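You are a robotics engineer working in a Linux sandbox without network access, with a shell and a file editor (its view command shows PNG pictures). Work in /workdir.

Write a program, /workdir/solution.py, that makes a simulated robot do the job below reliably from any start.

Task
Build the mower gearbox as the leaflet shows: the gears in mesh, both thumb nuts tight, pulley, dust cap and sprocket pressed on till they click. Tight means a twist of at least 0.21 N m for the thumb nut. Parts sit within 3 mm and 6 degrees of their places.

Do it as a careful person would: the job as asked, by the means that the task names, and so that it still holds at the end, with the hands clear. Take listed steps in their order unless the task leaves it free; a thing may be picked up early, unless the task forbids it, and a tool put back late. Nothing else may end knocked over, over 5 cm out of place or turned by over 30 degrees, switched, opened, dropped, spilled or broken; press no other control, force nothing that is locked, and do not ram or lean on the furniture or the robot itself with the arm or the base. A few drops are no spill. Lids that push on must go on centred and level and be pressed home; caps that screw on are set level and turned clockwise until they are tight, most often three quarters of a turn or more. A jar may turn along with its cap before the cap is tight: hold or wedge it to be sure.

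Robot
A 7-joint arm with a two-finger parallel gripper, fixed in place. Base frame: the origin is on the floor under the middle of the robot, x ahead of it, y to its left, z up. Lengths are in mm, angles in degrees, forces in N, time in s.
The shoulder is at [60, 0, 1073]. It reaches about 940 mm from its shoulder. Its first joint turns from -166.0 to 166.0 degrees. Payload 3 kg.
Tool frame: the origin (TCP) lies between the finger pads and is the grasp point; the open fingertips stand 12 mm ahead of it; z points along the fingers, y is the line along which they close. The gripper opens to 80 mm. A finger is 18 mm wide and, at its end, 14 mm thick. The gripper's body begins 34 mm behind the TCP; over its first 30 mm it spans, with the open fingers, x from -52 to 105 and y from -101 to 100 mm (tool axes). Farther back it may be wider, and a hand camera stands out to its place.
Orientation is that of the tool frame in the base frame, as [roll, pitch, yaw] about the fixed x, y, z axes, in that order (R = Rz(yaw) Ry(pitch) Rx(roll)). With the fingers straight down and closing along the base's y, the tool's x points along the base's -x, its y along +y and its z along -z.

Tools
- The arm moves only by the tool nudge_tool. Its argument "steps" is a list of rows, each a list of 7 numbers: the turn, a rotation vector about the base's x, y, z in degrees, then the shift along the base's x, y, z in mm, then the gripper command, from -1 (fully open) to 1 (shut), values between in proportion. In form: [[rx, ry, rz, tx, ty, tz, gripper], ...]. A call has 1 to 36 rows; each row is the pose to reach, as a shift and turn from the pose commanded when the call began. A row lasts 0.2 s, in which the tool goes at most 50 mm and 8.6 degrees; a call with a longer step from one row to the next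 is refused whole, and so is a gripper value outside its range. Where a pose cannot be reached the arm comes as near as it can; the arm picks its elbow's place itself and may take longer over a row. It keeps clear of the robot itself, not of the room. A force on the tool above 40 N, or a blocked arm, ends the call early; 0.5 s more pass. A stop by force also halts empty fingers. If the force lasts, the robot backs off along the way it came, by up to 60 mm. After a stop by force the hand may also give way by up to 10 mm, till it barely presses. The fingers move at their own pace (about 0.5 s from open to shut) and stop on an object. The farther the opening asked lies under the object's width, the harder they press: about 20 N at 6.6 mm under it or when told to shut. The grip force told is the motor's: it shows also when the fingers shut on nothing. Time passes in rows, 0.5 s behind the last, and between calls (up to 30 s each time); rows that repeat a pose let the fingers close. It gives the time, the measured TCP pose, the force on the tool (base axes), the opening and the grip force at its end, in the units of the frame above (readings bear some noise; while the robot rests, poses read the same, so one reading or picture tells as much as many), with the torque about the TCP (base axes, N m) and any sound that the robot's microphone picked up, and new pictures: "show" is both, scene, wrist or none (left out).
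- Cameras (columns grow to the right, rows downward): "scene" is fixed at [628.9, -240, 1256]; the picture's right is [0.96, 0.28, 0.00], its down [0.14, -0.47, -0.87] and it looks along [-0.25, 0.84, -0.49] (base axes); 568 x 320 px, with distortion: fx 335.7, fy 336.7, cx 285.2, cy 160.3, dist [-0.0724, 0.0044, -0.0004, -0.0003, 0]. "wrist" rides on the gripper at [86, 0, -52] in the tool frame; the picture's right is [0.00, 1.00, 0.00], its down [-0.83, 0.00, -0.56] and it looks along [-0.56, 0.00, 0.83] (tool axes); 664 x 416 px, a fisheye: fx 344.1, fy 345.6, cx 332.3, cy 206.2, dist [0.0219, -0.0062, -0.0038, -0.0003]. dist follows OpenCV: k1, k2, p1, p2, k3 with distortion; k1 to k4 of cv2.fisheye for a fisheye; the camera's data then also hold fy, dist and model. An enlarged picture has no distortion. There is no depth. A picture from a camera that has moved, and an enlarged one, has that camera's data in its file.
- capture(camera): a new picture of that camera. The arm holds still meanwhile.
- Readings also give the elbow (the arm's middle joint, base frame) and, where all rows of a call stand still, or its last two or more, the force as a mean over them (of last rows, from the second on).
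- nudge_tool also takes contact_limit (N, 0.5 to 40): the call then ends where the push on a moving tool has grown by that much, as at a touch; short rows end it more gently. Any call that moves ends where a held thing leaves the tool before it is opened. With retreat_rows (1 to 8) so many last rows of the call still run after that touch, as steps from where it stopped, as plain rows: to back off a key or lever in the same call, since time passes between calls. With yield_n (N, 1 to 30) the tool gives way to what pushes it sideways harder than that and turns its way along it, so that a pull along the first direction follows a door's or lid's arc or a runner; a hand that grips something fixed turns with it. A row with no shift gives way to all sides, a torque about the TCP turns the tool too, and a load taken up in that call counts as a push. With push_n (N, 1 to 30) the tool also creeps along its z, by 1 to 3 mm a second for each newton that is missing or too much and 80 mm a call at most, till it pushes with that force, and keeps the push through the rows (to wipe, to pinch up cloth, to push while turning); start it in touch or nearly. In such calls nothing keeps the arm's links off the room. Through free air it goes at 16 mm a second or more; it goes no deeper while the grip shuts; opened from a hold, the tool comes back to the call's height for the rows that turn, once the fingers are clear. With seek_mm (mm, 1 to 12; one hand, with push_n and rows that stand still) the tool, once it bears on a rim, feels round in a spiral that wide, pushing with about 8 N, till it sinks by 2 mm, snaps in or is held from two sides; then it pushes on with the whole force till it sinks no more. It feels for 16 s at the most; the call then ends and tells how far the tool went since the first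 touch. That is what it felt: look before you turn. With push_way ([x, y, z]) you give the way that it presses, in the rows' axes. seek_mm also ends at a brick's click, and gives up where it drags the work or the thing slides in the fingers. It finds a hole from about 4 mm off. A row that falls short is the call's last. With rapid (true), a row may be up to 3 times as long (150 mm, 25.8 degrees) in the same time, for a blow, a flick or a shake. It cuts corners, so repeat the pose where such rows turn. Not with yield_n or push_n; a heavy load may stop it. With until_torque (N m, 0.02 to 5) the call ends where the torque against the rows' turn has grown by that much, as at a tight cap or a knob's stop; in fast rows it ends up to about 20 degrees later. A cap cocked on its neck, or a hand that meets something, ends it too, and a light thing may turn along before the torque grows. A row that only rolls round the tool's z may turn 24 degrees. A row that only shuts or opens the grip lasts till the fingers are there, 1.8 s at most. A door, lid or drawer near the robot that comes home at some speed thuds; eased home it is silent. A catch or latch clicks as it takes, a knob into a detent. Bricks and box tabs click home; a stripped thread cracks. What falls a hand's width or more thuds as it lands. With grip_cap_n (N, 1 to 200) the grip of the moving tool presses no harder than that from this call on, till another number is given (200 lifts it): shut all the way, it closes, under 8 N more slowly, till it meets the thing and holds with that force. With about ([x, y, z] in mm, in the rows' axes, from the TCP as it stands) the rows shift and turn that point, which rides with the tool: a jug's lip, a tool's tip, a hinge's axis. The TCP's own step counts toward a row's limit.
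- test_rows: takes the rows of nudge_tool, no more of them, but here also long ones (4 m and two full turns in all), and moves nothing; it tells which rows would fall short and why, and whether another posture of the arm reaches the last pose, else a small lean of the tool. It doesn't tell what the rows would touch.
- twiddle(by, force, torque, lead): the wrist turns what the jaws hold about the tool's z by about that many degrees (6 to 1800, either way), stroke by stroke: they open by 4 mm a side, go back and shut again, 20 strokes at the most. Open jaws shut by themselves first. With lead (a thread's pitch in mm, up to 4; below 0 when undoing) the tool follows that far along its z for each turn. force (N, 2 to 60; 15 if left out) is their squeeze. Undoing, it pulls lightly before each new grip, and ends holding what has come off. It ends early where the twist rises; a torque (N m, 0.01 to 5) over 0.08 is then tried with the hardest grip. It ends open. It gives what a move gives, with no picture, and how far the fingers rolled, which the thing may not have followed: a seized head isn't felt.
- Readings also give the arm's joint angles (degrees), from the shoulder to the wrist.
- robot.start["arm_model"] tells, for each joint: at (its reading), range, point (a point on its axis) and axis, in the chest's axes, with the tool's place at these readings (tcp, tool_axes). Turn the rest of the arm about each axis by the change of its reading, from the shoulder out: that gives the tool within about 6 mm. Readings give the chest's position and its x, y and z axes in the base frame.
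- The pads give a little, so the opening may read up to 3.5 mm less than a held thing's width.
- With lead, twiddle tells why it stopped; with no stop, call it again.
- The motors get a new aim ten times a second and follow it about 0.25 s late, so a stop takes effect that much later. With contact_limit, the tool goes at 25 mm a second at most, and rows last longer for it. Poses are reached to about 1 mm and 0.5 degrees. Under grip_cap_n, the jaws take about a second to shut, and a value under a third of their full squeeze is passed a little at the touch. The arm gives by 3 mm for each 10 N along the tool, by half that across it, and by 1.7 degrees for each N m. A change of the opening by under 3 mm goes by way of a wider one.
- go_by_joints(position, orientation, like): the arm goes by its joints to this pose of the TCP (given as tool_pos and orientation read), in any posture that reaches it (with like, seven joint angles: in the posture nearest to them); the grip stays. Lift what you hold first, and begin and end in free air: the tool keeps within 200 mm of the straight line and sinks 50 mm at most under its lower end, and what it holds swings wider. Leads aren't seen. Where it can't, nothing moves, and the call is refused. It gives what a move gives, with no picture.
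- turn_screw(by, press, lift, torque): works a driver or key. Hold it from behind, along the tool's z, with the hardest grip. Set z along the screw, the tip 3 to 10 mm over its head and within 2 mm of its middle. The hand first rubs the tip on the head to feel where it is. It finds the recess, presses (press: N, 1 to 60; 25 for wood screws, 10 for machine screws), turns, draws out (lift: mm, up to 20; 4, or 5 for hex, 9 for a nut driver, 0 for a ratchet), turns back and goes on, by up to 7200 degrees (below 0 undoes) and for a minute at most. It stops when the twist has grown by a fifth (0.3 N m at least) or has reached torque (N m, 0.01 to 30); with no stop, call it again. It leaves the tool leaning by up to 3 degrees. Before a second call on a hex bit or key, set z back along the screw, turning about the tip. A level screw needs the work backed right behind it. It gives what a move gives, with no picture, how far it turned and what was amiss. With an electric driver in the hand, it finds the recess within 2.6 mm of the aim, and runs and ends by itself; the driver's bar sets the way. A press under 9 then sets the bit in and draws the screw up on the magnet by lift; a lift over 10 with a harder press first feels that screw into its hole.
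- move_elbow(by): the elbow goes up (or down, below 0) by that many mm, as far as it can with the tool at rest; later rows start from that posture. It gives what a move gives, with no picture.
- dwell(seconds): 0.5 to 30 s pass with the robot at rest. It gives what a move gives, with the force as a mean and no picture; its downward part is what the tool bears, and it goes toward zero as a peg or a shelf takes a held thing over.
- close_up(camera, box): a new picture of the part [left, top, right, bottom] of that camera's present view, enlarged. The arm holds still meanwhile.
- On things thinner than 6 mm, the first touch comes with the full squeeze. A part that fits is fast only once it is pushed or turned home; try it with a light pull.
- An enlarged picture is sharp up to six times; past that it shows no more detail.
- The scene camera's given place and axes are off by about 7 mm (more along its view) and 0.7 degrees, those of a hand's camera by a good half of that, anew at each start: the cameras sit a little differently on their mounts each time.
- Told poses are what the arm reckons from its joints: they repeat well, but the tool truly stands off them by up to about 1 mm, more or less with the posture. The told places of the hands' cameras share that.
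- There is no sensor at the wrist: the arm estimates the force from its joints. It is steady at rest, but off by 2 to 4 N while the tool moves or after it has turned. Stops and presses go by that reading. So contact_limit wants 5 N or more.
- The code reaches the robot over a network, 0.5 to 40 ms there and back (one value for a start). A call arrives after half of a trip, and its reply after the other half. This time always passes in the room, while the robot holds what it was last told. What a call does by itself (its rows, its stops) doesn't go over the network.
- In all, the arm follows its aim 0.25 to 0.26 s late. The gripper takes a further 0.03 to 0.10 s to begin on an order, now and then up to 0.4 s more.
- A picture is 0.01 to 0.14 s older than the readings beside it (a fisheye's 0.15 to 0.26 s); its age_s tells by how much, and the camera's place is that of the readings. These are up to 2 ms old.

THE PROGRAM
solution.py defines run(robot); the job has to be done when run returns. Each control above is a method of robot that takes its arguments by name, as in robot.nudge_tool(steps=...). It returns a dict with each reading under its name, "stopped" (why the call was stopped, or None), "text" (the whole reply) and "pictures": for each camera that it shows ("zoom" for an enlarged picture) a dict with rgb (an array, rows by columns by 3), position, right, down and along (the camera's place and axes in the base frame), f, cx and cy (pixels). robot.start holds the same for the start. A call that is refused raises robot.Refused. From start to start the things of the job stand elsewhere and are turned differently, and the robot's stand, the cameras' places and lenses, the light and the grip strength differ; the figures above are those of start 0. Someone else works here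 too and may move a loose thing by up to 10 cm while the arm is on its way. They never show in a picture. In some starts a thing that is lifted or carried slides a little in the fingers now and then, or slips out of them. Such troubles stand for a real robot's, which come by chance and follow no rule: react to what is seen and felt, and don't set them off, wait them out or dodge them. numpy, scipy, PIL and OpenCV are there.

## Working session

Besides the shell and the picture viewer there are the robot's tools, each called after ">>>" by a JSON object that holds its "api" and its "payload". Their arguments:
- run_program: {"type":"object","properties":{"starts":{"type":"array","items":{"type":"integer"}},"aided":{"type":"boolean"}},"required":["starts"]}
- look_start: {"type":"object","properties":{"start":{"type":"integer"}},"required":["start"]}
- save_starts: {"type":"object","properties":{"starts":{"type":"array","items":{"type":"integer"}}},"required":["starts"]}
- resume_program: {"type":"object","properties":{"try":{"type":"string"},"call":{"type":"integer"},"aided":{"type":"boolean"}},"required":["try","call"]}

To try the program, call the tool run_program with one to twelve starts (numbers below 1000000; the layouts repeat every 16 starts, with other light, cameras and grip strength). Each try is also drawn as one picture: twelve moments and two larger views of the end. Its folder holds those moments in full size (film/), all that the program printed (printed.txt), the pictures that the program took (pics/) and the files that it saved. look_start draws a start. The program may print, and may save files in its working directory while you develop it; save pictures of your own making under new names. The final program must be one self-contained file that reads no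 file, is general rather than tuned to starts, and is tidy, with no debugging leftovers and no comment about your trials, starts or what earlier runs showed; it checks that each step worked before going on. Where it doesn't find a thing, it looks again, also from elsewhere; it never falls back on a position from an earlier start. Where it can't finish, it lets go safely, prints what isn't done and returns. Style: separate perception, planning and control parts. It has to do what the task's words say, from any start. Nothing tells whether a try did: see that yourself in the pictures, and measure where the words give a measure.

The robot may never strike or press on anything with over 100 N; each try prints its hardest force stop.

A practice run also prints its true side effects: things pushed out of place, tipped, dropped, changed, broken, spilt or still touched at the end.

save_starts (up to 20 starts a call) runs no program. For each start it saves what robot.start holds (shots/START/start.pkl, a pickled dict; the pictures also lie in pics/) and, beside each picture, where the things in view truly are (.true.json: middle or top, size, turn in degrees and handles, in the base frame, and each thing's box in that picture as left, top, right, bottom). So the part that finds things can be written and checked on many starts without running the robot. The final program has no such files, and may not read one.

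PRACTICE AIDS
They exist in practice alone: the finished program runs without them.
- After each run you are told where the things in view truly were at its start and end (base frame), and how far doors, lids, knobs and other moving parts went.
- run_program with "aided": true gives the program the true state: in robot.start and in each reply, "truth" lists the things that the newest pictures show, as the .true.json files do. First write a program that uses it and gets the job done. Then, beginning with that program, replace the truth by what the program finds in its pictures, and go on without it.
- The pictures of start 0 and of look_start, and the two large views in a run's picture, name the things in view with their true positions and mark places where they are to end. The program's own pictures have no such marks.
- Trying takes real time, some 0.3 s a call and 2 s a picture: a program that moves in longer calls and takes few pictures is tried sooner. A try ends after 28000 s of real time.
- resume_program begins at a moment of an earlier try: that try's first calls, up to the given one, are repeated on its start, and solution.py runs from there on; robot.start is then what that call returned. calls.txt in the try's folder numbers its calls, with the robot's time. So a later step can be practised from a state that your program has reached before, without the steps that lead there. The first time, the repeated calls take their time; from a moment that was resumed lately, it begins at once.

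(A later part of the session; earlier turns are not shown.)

```bash
cd /workdir; sed -n 1,480p solution.py
```

```text
"""Builds the mower gearbox of the leaflet.

The file has five parts: geometry, the models of the parts, perception, planning
and control. Lengths are in mm, forces in N and angles in radians unless a name
or a call of the robot says degrees. A pose is a 4 x 4 matrix.
"""
import itertools
from dataclasses import dataclass, field, replace
from functools import lru_cache

import cv2
import numpy as np
from scipy import ndimage, optimize, spatial
from scipy.spatial.transform import Rotation

cv2.setNumThreads(1)

# =============================================================================
# Geometry
# =============================================================================

DEG = np.pi / 180
EX, EY, UP = np.eye(3)


def unit(v):
    v = np.asarray(v, float)
    return v / np.maximum(np.linalg.norm(v, axis=-1, keepdims=True), 1e-12)


def turn(vector):
    """The rotation matrix of a rotation vector (or of many)."""
    return Rotation.from_rotvec(vector).as_matrix()


def turn_vector(matrix):
    return Rotation.from_matrix(matrix).as_rotvec()


def pose_of(rotation=np.eye(3), position=(0, 0, 0)):
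    """A pose (or many) from rotation and position."""
    rotation, position = np.asarray(rotation, float), np.asarray(position, float)
    pose = np.zeros(np.broadcast_shapes(rotation.shape[:-2], position.shape[:-1]) + (4, 4))
    pose[..., :3, :3], pose[..., :3, 3], pose[..., 3, 3] = rotation, position, 1
    return pose


def inverse(pose):
    return np.linalg.inv(pose)


def carry(pose, points):
    """Points given in a pose's frame, in the frame that the pose is given in."""
    points = np.asarray(points, float)
    if points.ndim == 1:
        return pose[..., :3, :3] @ points + pose[..., :3, 3]
    return points @ np.swapaxes(pose[..., :3, :3], -1, -2) + pose[..., None, :3, 3]


def shifted(pose, by):
    return pose_of(pose[..., :3, :3], pose[..., :3, 3] + by)


def turned(pose, vector, about):
    """The pose turned by a rotation vector about a point."""
    rotation = turn(vector)
    return pose_of(rotation, about - rotation @ about) @ pose


def swing(a, b):
    """The shortest rotation vector that takes direction a to direction b."""
    normal = np.cross(a, b)
    if np.linalg.norm(normal) < 1e-9:
        normal = np.cross(a, EX if abs(a[0]) < 0.9 else EY)
    return unit(normal) * angle_between(a, b)


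def angle_between(a, b):
    return np.arccos(np.clip(np.sum(unit(a) * unit(b), axis=-1), -1, 1))


def wrapped(angle, period=2 * np.pi):
    return (angle + period / 2) % period - period / 2


def heading_of(vector):
    return np.arctan2(vector[..., 1], vector[..., 0])


def level(heading):
    """The horizontal unit vector of a heading."""
    return np.stack([np.cos(heading), np.sin(heading), np.zeros_like(heading)], axis=-1)


def tool_rotation(heading, lean=0.0):
    """Fingers down with the camera toward `heading`; a positive lean lifts the camera."""
    return turn(np.multiply.outer(heading, UP)) @ np.diag([1.0, -1, -1]) @ turn(np.multiply.outer(lean, EY))


@dataclass
class Solid:
    """A box, or with `round` a cylinder along z, about the middle of its pose."""

    pose: np.ndarray
    half: np.ndarray
    round: bool = False

    @classmethod
    def box(cls, x, y, z):
        spans = np.array([x, y, z], float)
        return cls(pose_of(position=spans.mean(1)), np.ptp(spans, axis=1) / 2)

    @classmethod
    def cylinder(cls, radius, z, at=(0, 0)):
        return cls(pose_of(position=[*at, np.mean(z)]), np.array([radius, radius, np.ptp(z) / 2]), True)

    def moved(self, pose):
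        return Solid(pose @ self.pose, self.half, self.round)

    def crossing(self, points, directions):
        """How far along each ray it enters and leaves; entry lies past exit at a miss."""
        rotation = self.pose[:3, :3]
        p, d = (points - self.pose[:3, 3]) @ rotation, directions @ rotation + 1e-9
        near, far = (-np.sign(d) * self.half - p) / d, (np.sign(d) * self.half - p) / d
        if not self.round:
            return (np.maximum(np.maximum(near[..., 0], near[..., 1]), near[..., 2]),
                    np.minimum(np.minimum(far[..., 0], far[..., 1]), far[..., 2]))
        a = d[..., 0] ** 2 + d[..., 1] ** 2
        b = (p[..., 0] * d[..., 0] + p[..., 1] * d[..., 1]) / a
        square = b * b - (p[..., 0] ** 2 + p[..., 1] ** 2 - self.half[0] ** 2) / a
        root = np.sign(square) * np.sqrt(np.abs(square))
        return np.maximum(near[..., 2], -b - root), np.minimum(far[..., 2], -b + root)

    def distance(self, points):
        """Signed distance of points from its surface."""
        p = (points - self.pose[:3, 3]) @ self.pose[:3, :3]
        if self.round:
            over = np.stack([np.hypot(p[..., 0], p[..., 1]), np.abs(p[..., 2])], -1) - self.half[1:]
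        else:
            over = np.abs(p) - self.half
        return np.linalg.norm(np.maximum(over, 0), axis=-1) + np.minimum(over.max(-1), 0)

    def skin(self, pitch):
        """Points on its surface, about `pitch` apart."""
        x, y, z = (np.linspace(-h, h, int(np.ceil(2 * h / pitch)) + 1) for h in self.half)
        if self.round:
            rings = [(self.half[0], h) for h in z]
            rings += [(r, h) for r in np.arange(0.1, self.half[0], pitch) for h in (z[0], z[-1])]
            points = np.vstack([np.c_[circle(r, pitch), np.full(len(circle(r, pitch)), h)] for r, h in rings])
        else:
            points = np.stack(np.meshgrid(x, y, z), -1).reshape(-1, 3)
            points = points[np.isclose(np.abs(points), self.half).any(1)]
        return carry(self.pose, points)


def circle(radius, pitch):
    """Points round a circle, anticlockwise."""
    angles = np.linspace(0, 2 * np.pi, 4 * int(np.ceil(np.pi * radius / pitch / 2)), endpoint=False)
    return radius * level(angles)[:, :2]


def rounded_rectangle(half_x, half_y, radius):
    corners = [(1, 1), (-1, 1), (-1, -1), (1, -1)]
    arcs = [radius * level(np.linspace(0, np.pi / 2, 7) + k * np.pi / 2)[:, :2]
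            + np.multiply(corner, (half_x - radius, half_y - radius)) for k, corner in enumerate(corners)]
    return np.vstack(arcs)


def hidden(points, eye, solids, depth=1.6):
    """Which points have more than `depth` of a solid between themselves and the eye."""
    directions, distances = unit(eye - points), np.linalg.norm(eye - points, axis=-1)
    result = np.zeros(directions.shape[:-1], bool)
    for solid in solids:
        enter, leave = solid.crossing(points, directions)
        result |= np.minimum(leave, distances) - np.maximum(enter, 0) > depth
    return result


class Outline:
    """The edges by which a thing shows in a picture, as points about `pitch` apart."""

    def __init__(self, solids, pitch):
        self.solids, self.pitch = solids, pitch
        self.creases = np.zeros((0, 4, 3))       # place, direction, the two faces' normals
        self.walls = np.zeros((0, 5))            # centre x and y, radius, height, side

    def add_loop(self, polygon, z, normals=((1, 0), (0, 1))):
        """A closed crease round an anticlockwise polygon; its faces' normals are (outward, up)."""
        closed = np.vstack([polygon, polygon[:1]])
        run = np.r_[0, np.cumsum(np.linalg.norm(np.diff(closed, axis=0), axis=1))]
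        count = max(8, int(run[-1] / self.pitch))
        at = (np.arange(count) + 0.5) * run[-1] / count
        places = np.c_[np.interp(at, run, closed[:, 0]), np.interp(at, run, closed[:, 1]), np.full(count, z)]
        along = unit(np.c_[np.diff(closed, axis=0), np.zeros(len(polygon))])[np.searchsorted(run, at) - 1]
        faces = [out * np.cross(along, UP) + up * UP for out, up in normals]
        self.creases = np.concatenate([self.creases, np.stack([places, along, *faces], 1)])

    def add_knurl(self, radius, z):
        """Teeth in no particular phase: edges that run outward on both faces and upward round the rim."""
        ring = circle(radius, self.pitch * 1.5)
        out = unit(np.c_[ring, np.zeros(len(ring))])
        up = np.broadcast_to(UP, out.shape)
        for height, along, face in ((z[0], out, -up), (z[1], out, up), (np.mean(z), up, out)):
            self.creases = np.concatenate([self.creases, np.stack([radius * out + height * up, along, face, face], 1)])

    def add_turned(self, profile, chamfers, at=(0, 0), skip=()):
        """A turned body from its corners (radius, height, chamfer), from the foot up the outside."""
        corners = []
        for before, (r, z, cut), after in zip(profile[-1:] + profile[:-1], profile, profile[1:] + profile[:1]):
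            ways = [unit(np.subtract(other[:2], (r, z))) for other in (before, after)]
            corners += [(r, z) + cut * way for way in ways] if cut and chamfers else [np.array([r, z], float)]
        for before, corner, after in zip(corners[-1:] + corners[:-1], corners, corners[1:] + corners[:1]):
            if corner[0] == 0 or corner[0] in skip:
                continue
            ways = [unit(corner - before), unit(after - corner)]
            self.add_loop(circle(corner[0], 0.3) + at, corner[1], [(way[1], -way[0]) for way in ways])
            if ways[1][1] > 0.999 and after[1] - corner[1] > 3:
                count = int(np.ceil((after[1] - corner[1]) / self.pitch))
                heights = corner[1] + (np.arange(count) + 0.5) * (after[1] - corner[1]) / count
                self.walls = np.vstack([self.walls] + [(*at, corner[0], z, side) for z in heights for side in (-1, 1)])

    def seen_from(self, eyes):
        """For each eye (in the thing's frame): the points, their directions and which are in sight."""
        eyes = eyes[:, None]
        places, along, one, other = np.moveaxis(self.creases, 1, 0)
        toward = eyes - places
        facing = np.maximum((toward * one).sum(-1), (toward * other).sum(-1)) > 0
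        centres = np.c_[self.walls[:, :2], self.walls[:, 3]]
        offset = eyes - centres
        ratio = self.walls[:, 2] / np.maximum(np.hypot(offset[..., 0], offset[..., 1]), 1e-6)
        bearings = heading_of(offset) + self.walls[:, 4] * np.arccos(ratio.clip(0, 1))
        flanks = centres + self.walls[:, 2:3] * level(bearings)
        points = np.concatenate([np.broadcast_to(places, toward.shape), flanks], 1)
        directions = np.vstack([along, np.tile(UP, (len(centres), 1))])
        in_sight = np.concatenate([facing, ratio < 0.5], 1) & ~hidden(points, eyes, self.solids)
        return points, directions, in_sight


# =============================================================================
# Models: the hand, the work place and the parts
# =============================================================================

CAMERA_PLACE = np.array([86.0, 0, -52])
CAMERA_SLANT = 34 * DEG
CAMERA_POSE = pose_of(turn(-CAMERA_SLANT * EY) @ turn(np.pi / 2 * UP), CAMERA_PLACE)
VIEW_RISE = 7.5 * DEG       # a target this far over the picture's middle keeps clear of the fingers
FULL_OPENING = 80.0
FINGER_REACH = 12.0
WRIST_BACK = 207.0

HAND_BODY = [
    Solid.box((-22, 22), (-103, 103), (-60, -34)),
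    Solid.box((-32, 32), (-104, 104), (-112, -60)),
    Solid.box((-53, -25), (-17, 17), (-86, -42)),
    Solid(pose_of(turn(-CAMERA_SLANT * EY), (94, 0, -63)), np.array([15.0, 16, 13])),
    Solid.cylinder(48, (-250, -112)),
]
ROBOT_COLUMN = Solid.cylinder(120, (0, 1100), (50, 0))


def finger_solids(opening):
    """Both fingers, in the tool frame."""
    steps = [(14, 9.5, (-5, FINGER_REACH)), (20, 10, (-14, -5)), (27, 11, (-34, -14))]
    return [Solid.box((-wide, wide), sorted([side * opening / 2, side * (opening / 2 + thick)]), z)
            for side in (-1, 1) for thick, wide, z in steps]


# The bench frame: its origin is on the board under the middle of the gearbox's base,
# x runs from the BELT end to the CHAIN end and y away from the bridge plate's rests.
TABLE_Z = -14.0
TABLE_EDGE_Y = -255.0
BOARD = Solid.box((-360, 360), (-205, 105), (TABLE_Z, 0))
BASE_TOP = 22.0
CHAMFER = 1.0       # the edges of the castings show this far under their faces
STUD_TOP = 82.0
SHAFT_TOP = 98.0
THREAD_PITCH = 1.5
BORE_XS = (-45.0, 0.0, 45.0)
STUD_XS = (-100.0, 100.0)
BRIDGE_REST = np.array([0.0, -150, 12])
BASE_SOLIDS = [Solid.box((-128, 128), (-41, 41), (0, 8)), Solid.box((-118, 118), (-22, 22), (8, BASE_TOP))] + [
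    Solid.cylinder(5, (BASE_TOP, STUD_TOP), (x, 0)) for x in STUD_XS]
FIXTURES = [BOARD, *BASE_SOLIDS, Solid.box((-96, 96), (-51, 51), (0, 7)), Solid.box((-138, 138), (-24, 24), (0, 7))]
FIXTURES += [Solid.box((x - 15, x + 15), (-100, -70), (0, 4)) for x in range(-140, 141, 56)]
FIXTURES += [Solid.box((x - 4, x + 4), (-172, -128), (0, 12)) for x in (-72, 72)]
FIXTURES += [Solid.box((x - 16, x + 16), (y - 16, y + 16), (0, 13)) for x, y in ((-200, 30), (-280, 10), (-245, -90))]


def base_outline(pitch):
    """The flange, the block, the bores and the studs of the gearbox's base."""
    outline = Outline(BASE_SOLIDS, pitch)
    outline.add_loop(rounded_rectangle(128, 41, 14), 8)
    outline.add_loop(rounded_rectangle(118, 22, 12), BASE_TOP)
    outline.pitch = pitch / 2
    for x in BORE_XS:
        outline.add_loop(circle(9.25, 0.3) + (x, 0), BASE_TOP, ((0, 1), (0, 1)))
    for x in STUD_XS:
        outline.add_turned([(0, BASE_TOP, 0), (5, BASE_TOP, 0), (5, STUD_TOP, 1), (0, STUD_TOP, 0)], True, (x, 0))
    return outline


def peg_outline(radius, length):
    """A round peg, from the middle of its top."""
    outline = Outline([Solid.cylinder(radius, (-length, 0))], 0.8)
    outline.add_turned([(0, -length, 0), (radius, -length, 0), (radius, 0, radius / 5), (0, 0, 0)], True)
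    outline.creases = outline.creases[outline.creases[:, 0, 2] > -length]
    return outline


def bore_outline(radius):
    """The rim of a bore, from its middle."""
    outline = Outline([], 0.8)
    outline.add_loop(circle(radius, 0.3), 0, ((0, 1), (0, 1)))
    return outline


BASE_ROUGH, BASE_FINE = base_outline(4.0), base_outline(2.5)
BORE, STUD, SHAFT_END = bore_outline(9.25), peg_outline(5, 10), peg_outline(6, 16)


@dataclass
class Gear:
    """A ring of teeth; `flank` is half a tooth as (radius, half its width) from root to tip."""

    teeth: int
    flank: list
    z: tuple
    phase: float = 0.0

    @property
    def period(self):
        return 2 * np.pi / self.teeth

    def polygon(self):
        radius, half = np.array(self.flank, float).T
        radii, angles = np.r_[radius, radius[::-1]], np.r_[-half / radius, (half / radius)[::-1]]
        return np.vstack([radii[:, None] * level(angles + self.phase + k * self.period)[:, :2]
                          for k in range(self.teeth)])


@dataclass(eq=False)
class Kind:
    """A kind of part. Its z points up as it sits in the gearbox, from its foot.

    `grips` are the bands by which it may be held: (width, lowest z, highest z).
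    """

    name: str
    colour: str
    solids: list
    rough: Outline
    fine: Outline
    grips: list
    gears: list = ()
    ends_alike: bool = False

    def __post_init__(self):
        self.round = self.solids[0].round
        self.weight_z = np.average([s.pose[2, 3] for s in self.solids], weights=[s.half.prod() for s in self.solids])
        self.rims = np.array([(s.half[0], s.pose[2, 3] + side * s.half[2]) for s in self.solids for side in (-1, 1)])
        self.radius, self.height = self.rims.max(0)
        self.middle = UP * self.height / 2
        self.size = np.hypot(self.radius, self.height / 2)
        self.period = max((gear.period for gear in self.gears), default=0.0)
        self.skin = np.vstack([solid.skin(4.0) for solid in self.solids])

    def distance(self, points):
        return np.min([solid.distance(points) for solid in self.solids], axis=0)

    def depth(self, axes):
        """How far its lowest point lies under its middle when its axis points these ways."""
        rise = np.asarray(axes)[..., 2:].clip(-1, 1)
        return (self.rims[:, 0] * np.sqrt(1 - rise ** 2) - (self.rims[:, 1] - self.height / 2) * rise).max(-1)

    def posed(self, middles, axes):
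        """Its pose (or many) from the place of its middle and its axis."""
        rotation = turn(level(heading_of(axes) + np.pi / 2) * angle_between(UP, axes)[..., None])
        return pose_of(rotation, middles - axes * self.height / 2)


def turned_kind(name, colour, profile, grips, gears=(), ends_alike=False):
    """A kind of round part, from its profile as `Outline.add_turned` takes it."""
    cores = [Solid.cylinder(min(r0, r1), (z0, z1)) for (r0, z0, _), (r1, z1, _) in zip(profile, profile[1:]) if z1 > z0]
    pitch = 2.8 if gears else 1.8
    rough, fine = Outline(cores, pitch), Outline(cores, pitch * 0.6)
    roots = [gear.flank[0][0] for gear in gears]
    rough.add_turned(profile, False, skip=roots)
    fine.add_turned(profile, True, skip=roots)
    for gear in gears:
        rough.add_knurl(gear.flank[2][0], gear.z)
        fine.add_loop(gear.polygon(), gear.z[0], ((0, -1), (0, -1)))
        fine.add_loop(gear.polygon(), gear.z[1], ((0, 1), (0, 1)))
    wheels = [Solid.cylinder(gear.flank[-1][0], gear.z) for gear in gears]
    return Kind(name, colour, cores + wheels, rough, fine, grips, gears, ends_alike)


def bridge_kind():
    """The bridge plate, with its holes for the bushes and the studs."""
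    solids = [Solid.box((-115, 115), (-20, 20), (0, 10))]
    rough, fine = Outline(solids, 4.0), Outline(solids, 2.0)
    for outline in (rough, fine):
        outline.add_loop(rounded_rectangle(115, 20, 14), 10 - CHAMFER)
        outline.add_loop(rounded_rectangle(115, 20, 14), CHAMFER, ((1, 0), (0, -1)))
        outline.pitch /= 2
        for x, radius in [(x, 9.25) for x in BORE_XS] + [(x, 5.6) for x in STUD_XS]:
            outline.add_loop(circle(radius, 0.3) + (x, 0), 10 - CHAMFER, ((0, 1), (0, 1)))
    return Kind("bridge plate", "green", solids, rough, fine, grips=[(40, 0, 10)])


def shaft_profile(*body):
    """A shaft's profile, with these corners between its two shoulders."""
    return [(0, 0, 0), (6, 0, 1.2), (6, 15, 0), (9, 15, 0.8), *body,
            (9, 46.5, 0.8), (6, 46.5, 0), (6, 84, 1.3), (0, 84, 0)]


SMALL_FLANK = [(11.9, 1.3), (14.0, 1.7), (15.5, 1.4), (17.4, 0.5)]
LARGE_FLANK = [(26.9, 1.9), (28.5, 1.9), (30.0, 1.55), (32.3, 0.6)]
SPROCKET_FLANK = [(19.6, 5.1), (20.0, 3.6), (21.2, 2.3), (23.0, 1.7), (25.2, 1.9)]

BUSH = turned_kind(
    "bush", "brass",
    [(6.25, 0, 0.8), (9, 0, 0.8), (9, 10, 0), (13, 10, 0.5), (13, 18, 0.8), (6.25, 18, 0.8)],
    grips=[(26, 10, 18), (18, 0, 10)])
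PILLAR = turned_kind(
    "pillar", "grey",
    [(5.5, 0, 0.8), (10, 0, 0.8), (10, 40, 0.8), (5.5, 40, 0.8)],
    grips=[(20, 0, 40)], ends_alike=True)
NUT = turned_kind(
    "thumb nut", "grey",
    [(5.4, 0, 0.8), (9, 0, 0.6), (9, 7, 0), (14, 7, 1), (14, 20, 1), (5.4, 20, 0.9)],
    grips=[(28, 7, 20)])
CAP = turned_kind(
    "dust cap", "red",
    [(0, 16, 0), (6.2, 16, 0), (6.2, 0, 0.8), (10, 0, 0.6), (10, 15, 0), (9, 16, 0), (10, 17, 0), (10, 20, 1),
     (0, 20, 0)],
    grips=[(20, 0, 20)])
PULLEY = turned_kind(
    "pulley", "yellow",
    [(0, 16, 0), (6.2, 16, 0), (6.2, 0, 0.8), (12, 0, 0), (12, 2, 0), (25, 2, 0.5), (25, 4.5, 0), (17, 9, 0),
     (17, 11, 0), (25, 15.5, 0), (25, 18, 0.3), (12, 18, 0), (12, 20, 0.8), (0, 20, 0)],
    grips=[(50, 2, 18)])
SPROCKET = turned_kind(
    "sprocket", "grey",
    [(0, 16, 0), (6.2, 16, 0), (6.2, 0, 0.8), (12, 0, 0.6), (12, 8, 0), (19.6, 8, 0), (19.6, 15.8, 0),
     (12, 15.8, 0), (12, 20, 0.8), (0, 20, 0)],
    grips=[(50, 8, 16)], gears=[Gear(12, SPROCKET_FLANK, (8, 15.8))])
PINION = turned_kind(
    "pinion shaft", "grey",
    shaft_profile((9, 17, 0), (11.9, 17, 0), (11.9, 29, 0), (9, 29, 0)),
    grips=[(12, 47, 84)], gears=[Gear(12, SMALL_FLANK, (17, 29))])
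DOUBLE = turned_kind(
    "double gear shaft", "grey",
    shaft_profile((9, 17, 0), (26.9, 17, 0), (26.9, 29.6, 0), (11.9, 29.6, 0), (11.9, 43.2, 0), (9, 43.2, 0)),
    grips=[(12, 47, 84)], gears=[Gear(24, LARGE_FLANK, (17, 29.6), 7.5 * DEG), Gear(12, SMALL_FLANK, (29.6, 43.2))])
LARGE = turned_kind(
    "large gear shaft", "grey",
    shaft_profile((9, 31, 0), (26.9, 31, 0), (26.9, 43.8, 0), (9, 43.8, 0)),
    grips=[(12, 47, 84)], gears=[Gear(24, LARGE_FLANK, (31, 43.8))])
BRIDGE = bridge_kind()

STOCK = {BRIDGE: 1, BUSH: 6, PINION: 1, DOUBLE: 1, LARGE: 1, PILLAR: 2, NUT: 2, PULLEY: 1, CAP: 1, SPROCKET: 1}
SHAFTS = (PINION, DOUBLE, LARGE)
PRESS_ONS = (PULLEY, CAP, SPROCKET)

# The leaflet, from the middle of its foot; it is taken a little steeper than it stands.
LEAFLET_WIDTH = 420.0
LEAFLET = Solid.box((-LEAFLET_WIDTH / 2 - 4, LEAFLET_WIDTH / 2 + 4), (-3, 130), (0, 305)).moved(
    pose_of(turn(-22 * DEG * EX)))

# Where parts are looked for, and walls that keep the hand from the rest of the room.
WORK_AREA = ((-520, 520), (TABLE_EDGE_Y - 10, 260))
FENCES = [Solid.box((-900, 900), (340, 900), (TABLE_Z, 300))] + [
    Solid.box(sorted((side * 640, side * 1200)), (TABLE_EDGE_Y, 900), (TABLE_Z, 300)) for side in (-1, 1)]

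# =============================================================================
# Perception
# =============================================================================

def ramp(value, low, high):
    """0 up to `low` and 1 from `high` on, with a straight rise between."""
```

```bash
cd /workdir; cat src/d0_order.py src/d1_kin.py src/d2_paths.py
```

```text
# =============================================================================
# Planning
# =============================================================================

SEATED = 3.0        # a part that is seen this near its seat is home


@dataclass(eq=False)
class Seat:
    """Where a part belongs: its foot's x and z in the bench frame, and the z at which it first meets its mate."""

    kind: Kind
    x: float
    z: float
    entry: float

    def __str__(self):
        return f"{self.kind.name} at {self.x:+.0f} mm along the base, {self.z:.0f} mm over the board"

    @property
    def travel(self):
        """How far the part slides on its mate."""
        return self.entry - self.z

    def pose(self, scene):
        """The part's pose on the seat."""
        return scene.place(self.x, 0, self.z)

    def mate(self, scene):
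        """The outline and the pose of what the part goes on."""
        if self.kind in SHAFTS:
            return BUSH.fine, scene.place(self.x, 0, self.entry - BUSH.height)
        if self.entry == BASE_TOP:
            return BORE, scene.place(self.x, 0, BASE_TOP)
        return STUD if self.entry == STUD_TOP else SHAFT_END, scene.place(self.x, 0, self.entry)

    def gap_of(self, scene, part):
        """How far over the seat a part stands on its mate; infinite where it stands elsewhere or askew."""
        pose = inverse(self.pose(scene)) @ part.pose
        if part.kind.ends_alike and pose[2, 2] < 0:
            pose = part.kind.posed(carry(pose, part.kind.middle), -pose[:3, 2])
        askew = angle_between(pose[:3, 2], UP) > 6 * DEG or (not part.kind.round and abs(pose[1, 0]) > 0.03)
        on_mate = np.linalg.norm(pose[:2, 3]) < 4 and -4 < pose[2, 3] < self.travel + 2
        return pose[2, 3] if on_mate and not askew else np.inf


def leaflet_order(belt_side):
    """The seats in the order of the leaflet's steps."""
    bores = [belt_side * x for x in BORE_XS[::-1]]
    return [*(Seat(BUSH, x, 12, BASE_TOP) for x in bores),
            *(Seat(kind, x, 14, 30) for kind, x in zip((PINION, DOUBLE, LARGE), bores)),
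            *(Seat(PILLAR, x, BASE_TOP, STUD_TOP) for x in STUD_XS),
            Seat(BRIDGE, 0, 62, SHAFT_TOP),
            *(Seat(BUSH, x, 62, SHAFT_TOP) for x in bores),
            *(Seat(NUT, x, 72, STUD_TOP) for x in STUD_XS),
            *(Seat(kind, x, 82, SHAFT_TOP) for kind, x in zip((PULLEY, CAP, SPROCKET), bores))]


def meshing_turn(part, neighbours):
    """The least turn about the vertical that puts an upright shaft's teeth between those of its neighbour."""
    for other in neighbours:
        if abs(np.linalg.norm((other.pose - part.pose)[:2, 3]) - BORE_XS[2]) < 8:
            for own, mate in itertools.product(part.kind.gears, other.kind.gears):
                if abs(own.z[0] - mate.z[0]) < 5:
                    toward = heading_of((part.pose - other.pose)[:3, 3])
                    lead = wrapped(heading_of(other.pose[:3, 0]) + mate.phase - toward, mate.period)
                    wanted = toward + np.pi - lead * mate.teeth / own.teeth + own.period / 2
                    return wrapped(wanted - own.phase - heading_of(part.pose[:3, 0]), own.period)
    return 0.0


def stood_on(tool, held, foot, axis=UP):
    """The pose nearest to `tool` in which the held part has its foot at a place and its axis that way."""
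    part = tool @ held.pose
    return shifted(turned(tool, swing(part[:3, 2], axis), part[:3, 3]), foot - part[:3, 3])


def seating_pose(scene, seat, tool, held):
    """The tool's pose with the held part on its seat: the bridge along the base, a gear in mesh."""
    foot = seat.pose(scene)[:3, 3]
    goal = stood_on(tool, held, foot)
    part = replace(held, pose=goal @ held.pose)
    if seat.kind is BRIDGE:
        return turned(goal, UP * wrapped(heading_of(scene.bench[:3, 0]) - heading_of(part.pose[:3, 0]), np.pi), foot)
    return turned(goal, UP * meshing_turn(part, scene.fitted), foot)


class Kinematics:
    """Where the arm's links are at given joint angles, and the angles for a pose of the tool."""

    REST = np.radians([0, 20, 0, 110, 0, 65, 0])
    STIFFNESS = np.array([0, 0, 1, 0, 0.1, 0, 0])
    MARGIN = np.radians([5, 5, 5, 6, 5, 6, 8])

    def __init__(self, start):
        model = start["arm_model"]
        chest = pose_of(np.array(start["chest axes"]).T, start["chest position"])
        self.at = np.radians(model["at"])
        self.low, self.high = np.radians(model["range"]).T + [self.MARGIN, -self.MARGIN]
        self.points = carry(chest, model["point"])
        self.axes = unit(np.array(model["axis"]) @ chest[:3, :3].T)
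        self.tool = pose_of(Rotation.from_euler("xyz", start["orientation"], degrees=True).as_matrix(),
                            start["tool_pos"])
        self.shoulder = self.points[0]

    def forward(self, angles):
        """For rows of joint angles: the tool's poses, and a point on each joint's axis and that axis."""
        chain, points, axes = np.tile(np.eye(4), (len(angles), 1, 1)), [], []
        for point, axis, angle in zip(self.points, self.axes, (angles - self.at).T):
            points.append(carry(chain, point))
            axes.append(chain[:, :3, :3] @ axis)
            rotation = turn(np.outer(angle, axis))
            chain = chain @ pose_of(rotation, point - rotation @ point)
        return chain @ self.tool, np.stack(points, 1), np.stack(axes, 1)

    def solve(self, poses, seed=None):
        """Elbow-up joint angles for each pose, and whether they reach it."""
        if seed is None:
            angles = np.tile(self.REST, (len(poses), 1))
            angles[:, 0] = heading_of(poses[:, :3, 3] - 150 * poses[:, :3, 2] - self.shoulder)
            middle = (self.low[6] + self.high[6]) / 2
            roll = angles[:, 0] - heading_of(poses[:, :3, 1]) + np.pi / 2
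            angles[:, 6] = middle + wrapped(roll - middle)
        else:
            angles = np.array(np.broadcast_to(seed, (len(poses), 7)))
        for step in range(30):
            tool, points, axes = self.forward(angles)
            error = np.c_[(poses[:, :3, 3] - tool[:, :3, 3]) / 300,
                          turn_vector(poses[:, :3, :3] @ np.swapaxes(tool[:, :3, :3], 1, 2))]
            jacobian = np.concatenate([np.cross(axes, tool[:, None, :3, 3] - points) / 300, axes], axis=2)
            pull = self.STIFFNESS * (self.REST - angles) * (0.3 if step < 18 and seed is None else 0)
            wanted = error - np.einsum("nji,nj->ni", jacobian, pull)
            pinned = (angles <= self.low) | (angles >= self.high)
            free = jacobian * np.where(pinned, 0.02 if step % 3 else 1, 1)[..., None]
            normal = np.swapaxes(free, 1, 2) @ jacobian + 2e-3 * np.eye(6)
            change = pull + (free @ np.linalg.solve(normal, wanted[..., None]))[..., 0]
            change /= np.maximum(1, np.abs(change).max(1, keepdims=True) / 0.4)
            angles = np.clip(angles + change, self.low, self.high)
        reached = (np.linalg.norm(error[:, :3], axis=1) < 1 / 300) & (np.linalg.norm(error[:, 3:], axis=1) < 0.3 * DEG)
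        return angles, reached & (angles[:, 3] > 36 * DEG)



class Terrain:
    """How high things stand over each spot of the table, also with them grown sideways by some margins."""

    PITCH = 1.5
    AREA = ((-720, 720), (-600, 480))
    MARGINS = (0.7, 2.2, 4.5, 9.0, 18.0, 36.0, 66.0)
    GAP = 0.7

    def __init__(self, scene, without=None):
        self.to_bench = inverse(scene.bench)
        self.corner = np.array(self.AREA)[:, 0]
        grid = plan_grid(*self.AREA, self.PITCH, 1000)
        heights = np.full(grid.shape[:2], TABLE_Z, np.float32)
        for solid in scene.obstacles(without):
            solid = solid.moved(self.to_bench)
            reach = (np.abs(solid.pose[:3, :3]) @ solid.half)[:2] + self.PITCH
            (left, top), (right, bottom) = (self._cells(solid.pose[:2, 3] + side * reach) for side in (-1, 1))
            window = np.s_[top:bottom + 1, left:right + 1]
            enter, leave = solid.crossing(grid[window], -UP)
            heights[window] = np.maximum(heights[window], np.where(enter < leave, 1000 - enter, TABLE_Z))
        self.maps, grown = [], 0
        for margin in self.MARGINS:
            cells = int(np.ceil(margin / self.PITCH)) - grown
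            heights = cv2.dilate(heights, cv2.getStructuringElement(cv2.MORPH_ELLIPSE, (2 * cells + 1,) * 2))
            self.maps.append(heights)
            grown += cells

    def _cells(self, points):
        limit = np.ptp(self.AREA, axis=1) / self.PITCH
        return np.clip((points[..., :2] - self.corner) / self.PITCH + 0.5, 0, limit).astype(np.int32)

    def headroom(self, points, level):
        """How far points lie over what stands within the margin of that level."""
        points = points @ self.to_bench[:3, :3].T + self.to_bench[:3, 3]
        cells = self._cells(points)
        return points[..., 2] - self.maps[level][cells[..., 1], cells[..., 0]]

    def room(self, poses, points, levels=5):
        """For each pose of a body: how many of the margins its points keep, 0 where they touch."""
        kept, left = np.zeros(len(poses), int), np.arange(len(poses))
        for level in range(levels):
            chunks = np.array_split(left, len(left) * len(points) // 200000 + 1)
            left = np.concatenate([chunk[(self.headroom(carry(poses[chunk], points), level) > self.GAP).all(-1)]
                                   for chunk in chunks])
            kept[left] += 1
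        return kept


@lru_cache
def hand_points(opening, coarse=False):
    """Points on the hand and its fingers, in the tool frame."""
    body = [Solid(solid.pose, solid.half + 1.5, solid.round).skin(200 if coarse else 8) for solid in HAND_BODY]
    fingers = np.vstack([solid.skin(5) for solid in finger_solids(opening)])
    tips = fingers[fingers[:, 2] > FINGER_REACH - 1]
    return np.vstack(body + ([tips] + [solid.skin(200) for solid in finger_solids(opening)] if coarse else [fingers]))


def postures(kinematics, terrain, poses, seed=None):
    """Joint angles for each pose, and how awkward they are: infinite where the arm cannot stand so."""
    angles, reached = kinematics.solve(poses, seed)
    joints = kinematics.forward(angles)[1]
    links = np.stack([joints[:, 5], carry(poses, -WRIST_BACK * UP), 0.7 * joints[:, 5] + 0.3 * joints[:, 3]], 1)
    clear = (terrain.headroom(links, -1) > 68).all(1)
    spare = np.minimum(angles - kinematics.low, kinematics.high - angles).min(1)
    awkward = 2 * ramp(-spare, -15 * DEG, 0) + 2 * ramp(-angles[:, 3], -55 * DEG, -36 * DEG)
    return angles, np.where(reached & clear, awkward + abs(angles[:, [4, 6]]) @ (0.6, 0.1), np.inf)


def plan_route(kinematics, terrain, start, angles, goal, goal_angles, body, lowest):
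    """The lowest safe swing of the joints from over one pose to over another: both its ends, and the last angles."""
    floor, seeds = -terrain.to_bench[2, 3], np.array([angles, goal_angles])
    stretched = seeds[:, 3] < 1.2
    inward = [-unit((pose[:3, 3] - kinematics.shoulder) * (1, 1, 0)) for pose in (start, goal)]
    for height, drawn_in in itertools.product(range(lowest, 400, 45), (0, 60, 140)):
        ends = np.array([shifted(pose, UP * max(0, floor + height - pose[2, 3]) + way * drawn_in * is_far)
                         for pose, way, is_far in zip((start, goal), inward, stretched)])
        solved, reached = kinematics.solve(ends, seeds)
        sweep = kinematics.forward(np.linspace(*solved, 4 + int(np.abs(solved[1] - solved[0]).max() / 0.06)))[0]
        leads = np.array([shifted(pose, share * (end[:3, 3] - pose[:3, 3]))
                          for pose, end in zip((start, goal), ends) for share in (0.25, 0.5, 0.75)])
        if (reached.all() and (terrain.headroom(carry(sweep, body[::2]), 4) > 22).all()
                and terrain.room(leads, body, 1).all()):
            return ends[0], ends[1], solved[1]
    return None


def plan_carry(kinematics, terrain, start, angles, goal, goal_angles, body):
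    """Poses on the straight way to a goal, just over what stands between; None where the arm cannot follow them."""
    count = 3 + int(max(np.linalg.norm((goal - start)[:3, 3]) / 20, np.abs(goal_angles - angles).max() / 0.12))
    seeds = np.linspace(angles, goal_angles, count)
    poses = kinematics.forward(seeds)[0]
    poses[0], poses[-1], poses[:, :3, 3] = start, goal, np.linspace(start[:3, 3], goal[:3, 3], count)
    poses[1:-1, 2, 3] = min(start[2, 3], goal[2, 3])
    needed = ndimage.maximum_filter1d(poses[:, 2, 3] + 22 - terrain.headroom(carry(poses, body), 3).min(1), 3)
    needed[[0, -1]] = np.maximum(needed[[0, -1]], poses[[0, -1], 2, 3])
    poses[:, 2, 3] = np.minimum(np.maximum.accumulate(needed), np.maximum.accumulate(needed[::-1])[::-1])
    low = poses[:, 2, 3].max() < max(start[2, 3], goal[2, 3]) + 130
    if low and np.isfinite(postures(kinematics, terrain, poses, seeds)[1]).all():
        return [*poses, goal]
    return None


def plan_looks(kinematics, terrain, target, heading, slant, distance, body, unlike=None):
    """Poses (with joint angles) from which the camera sees a target, the nearest to the wanted view first."""
    turns, tips = (grid.ravel() * DEG for grid in np.meshgrid(np.arange(-180, 180, 20), (-20, -10, 0, 10, 20)))
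    headings, slants = heading + turns, slant + tips
    eyes = target + distance * (level(headings) * np.sin(slants)[:, None] + UP * np.cos(slants)[:, None])
    rotations = tool_rotation(headings, CAMERA_SLANT - VIEW_RISE - slants)
    poses = pose_of(rotations, eyes - rotations @ CAMERA_PLACE)
    angles, awkward = postures(kinematics, terrain, poses)
    cost = (abs(turns) + 3 * abs(tips)) / DEG / 30 + awkward
    cost[(terrain.headroom(carry(poses, body[::2]), 4) < 25).any(1)] = np.inf
    if unlike is not None:
        cost += 10 * (angle_between(eyes - target, unlike - target) < 25 * DEG)
    return [(poses[k], angles[k]) for k in np.argsort(cost)[:4] if np.isfinite(cost[k])]
```

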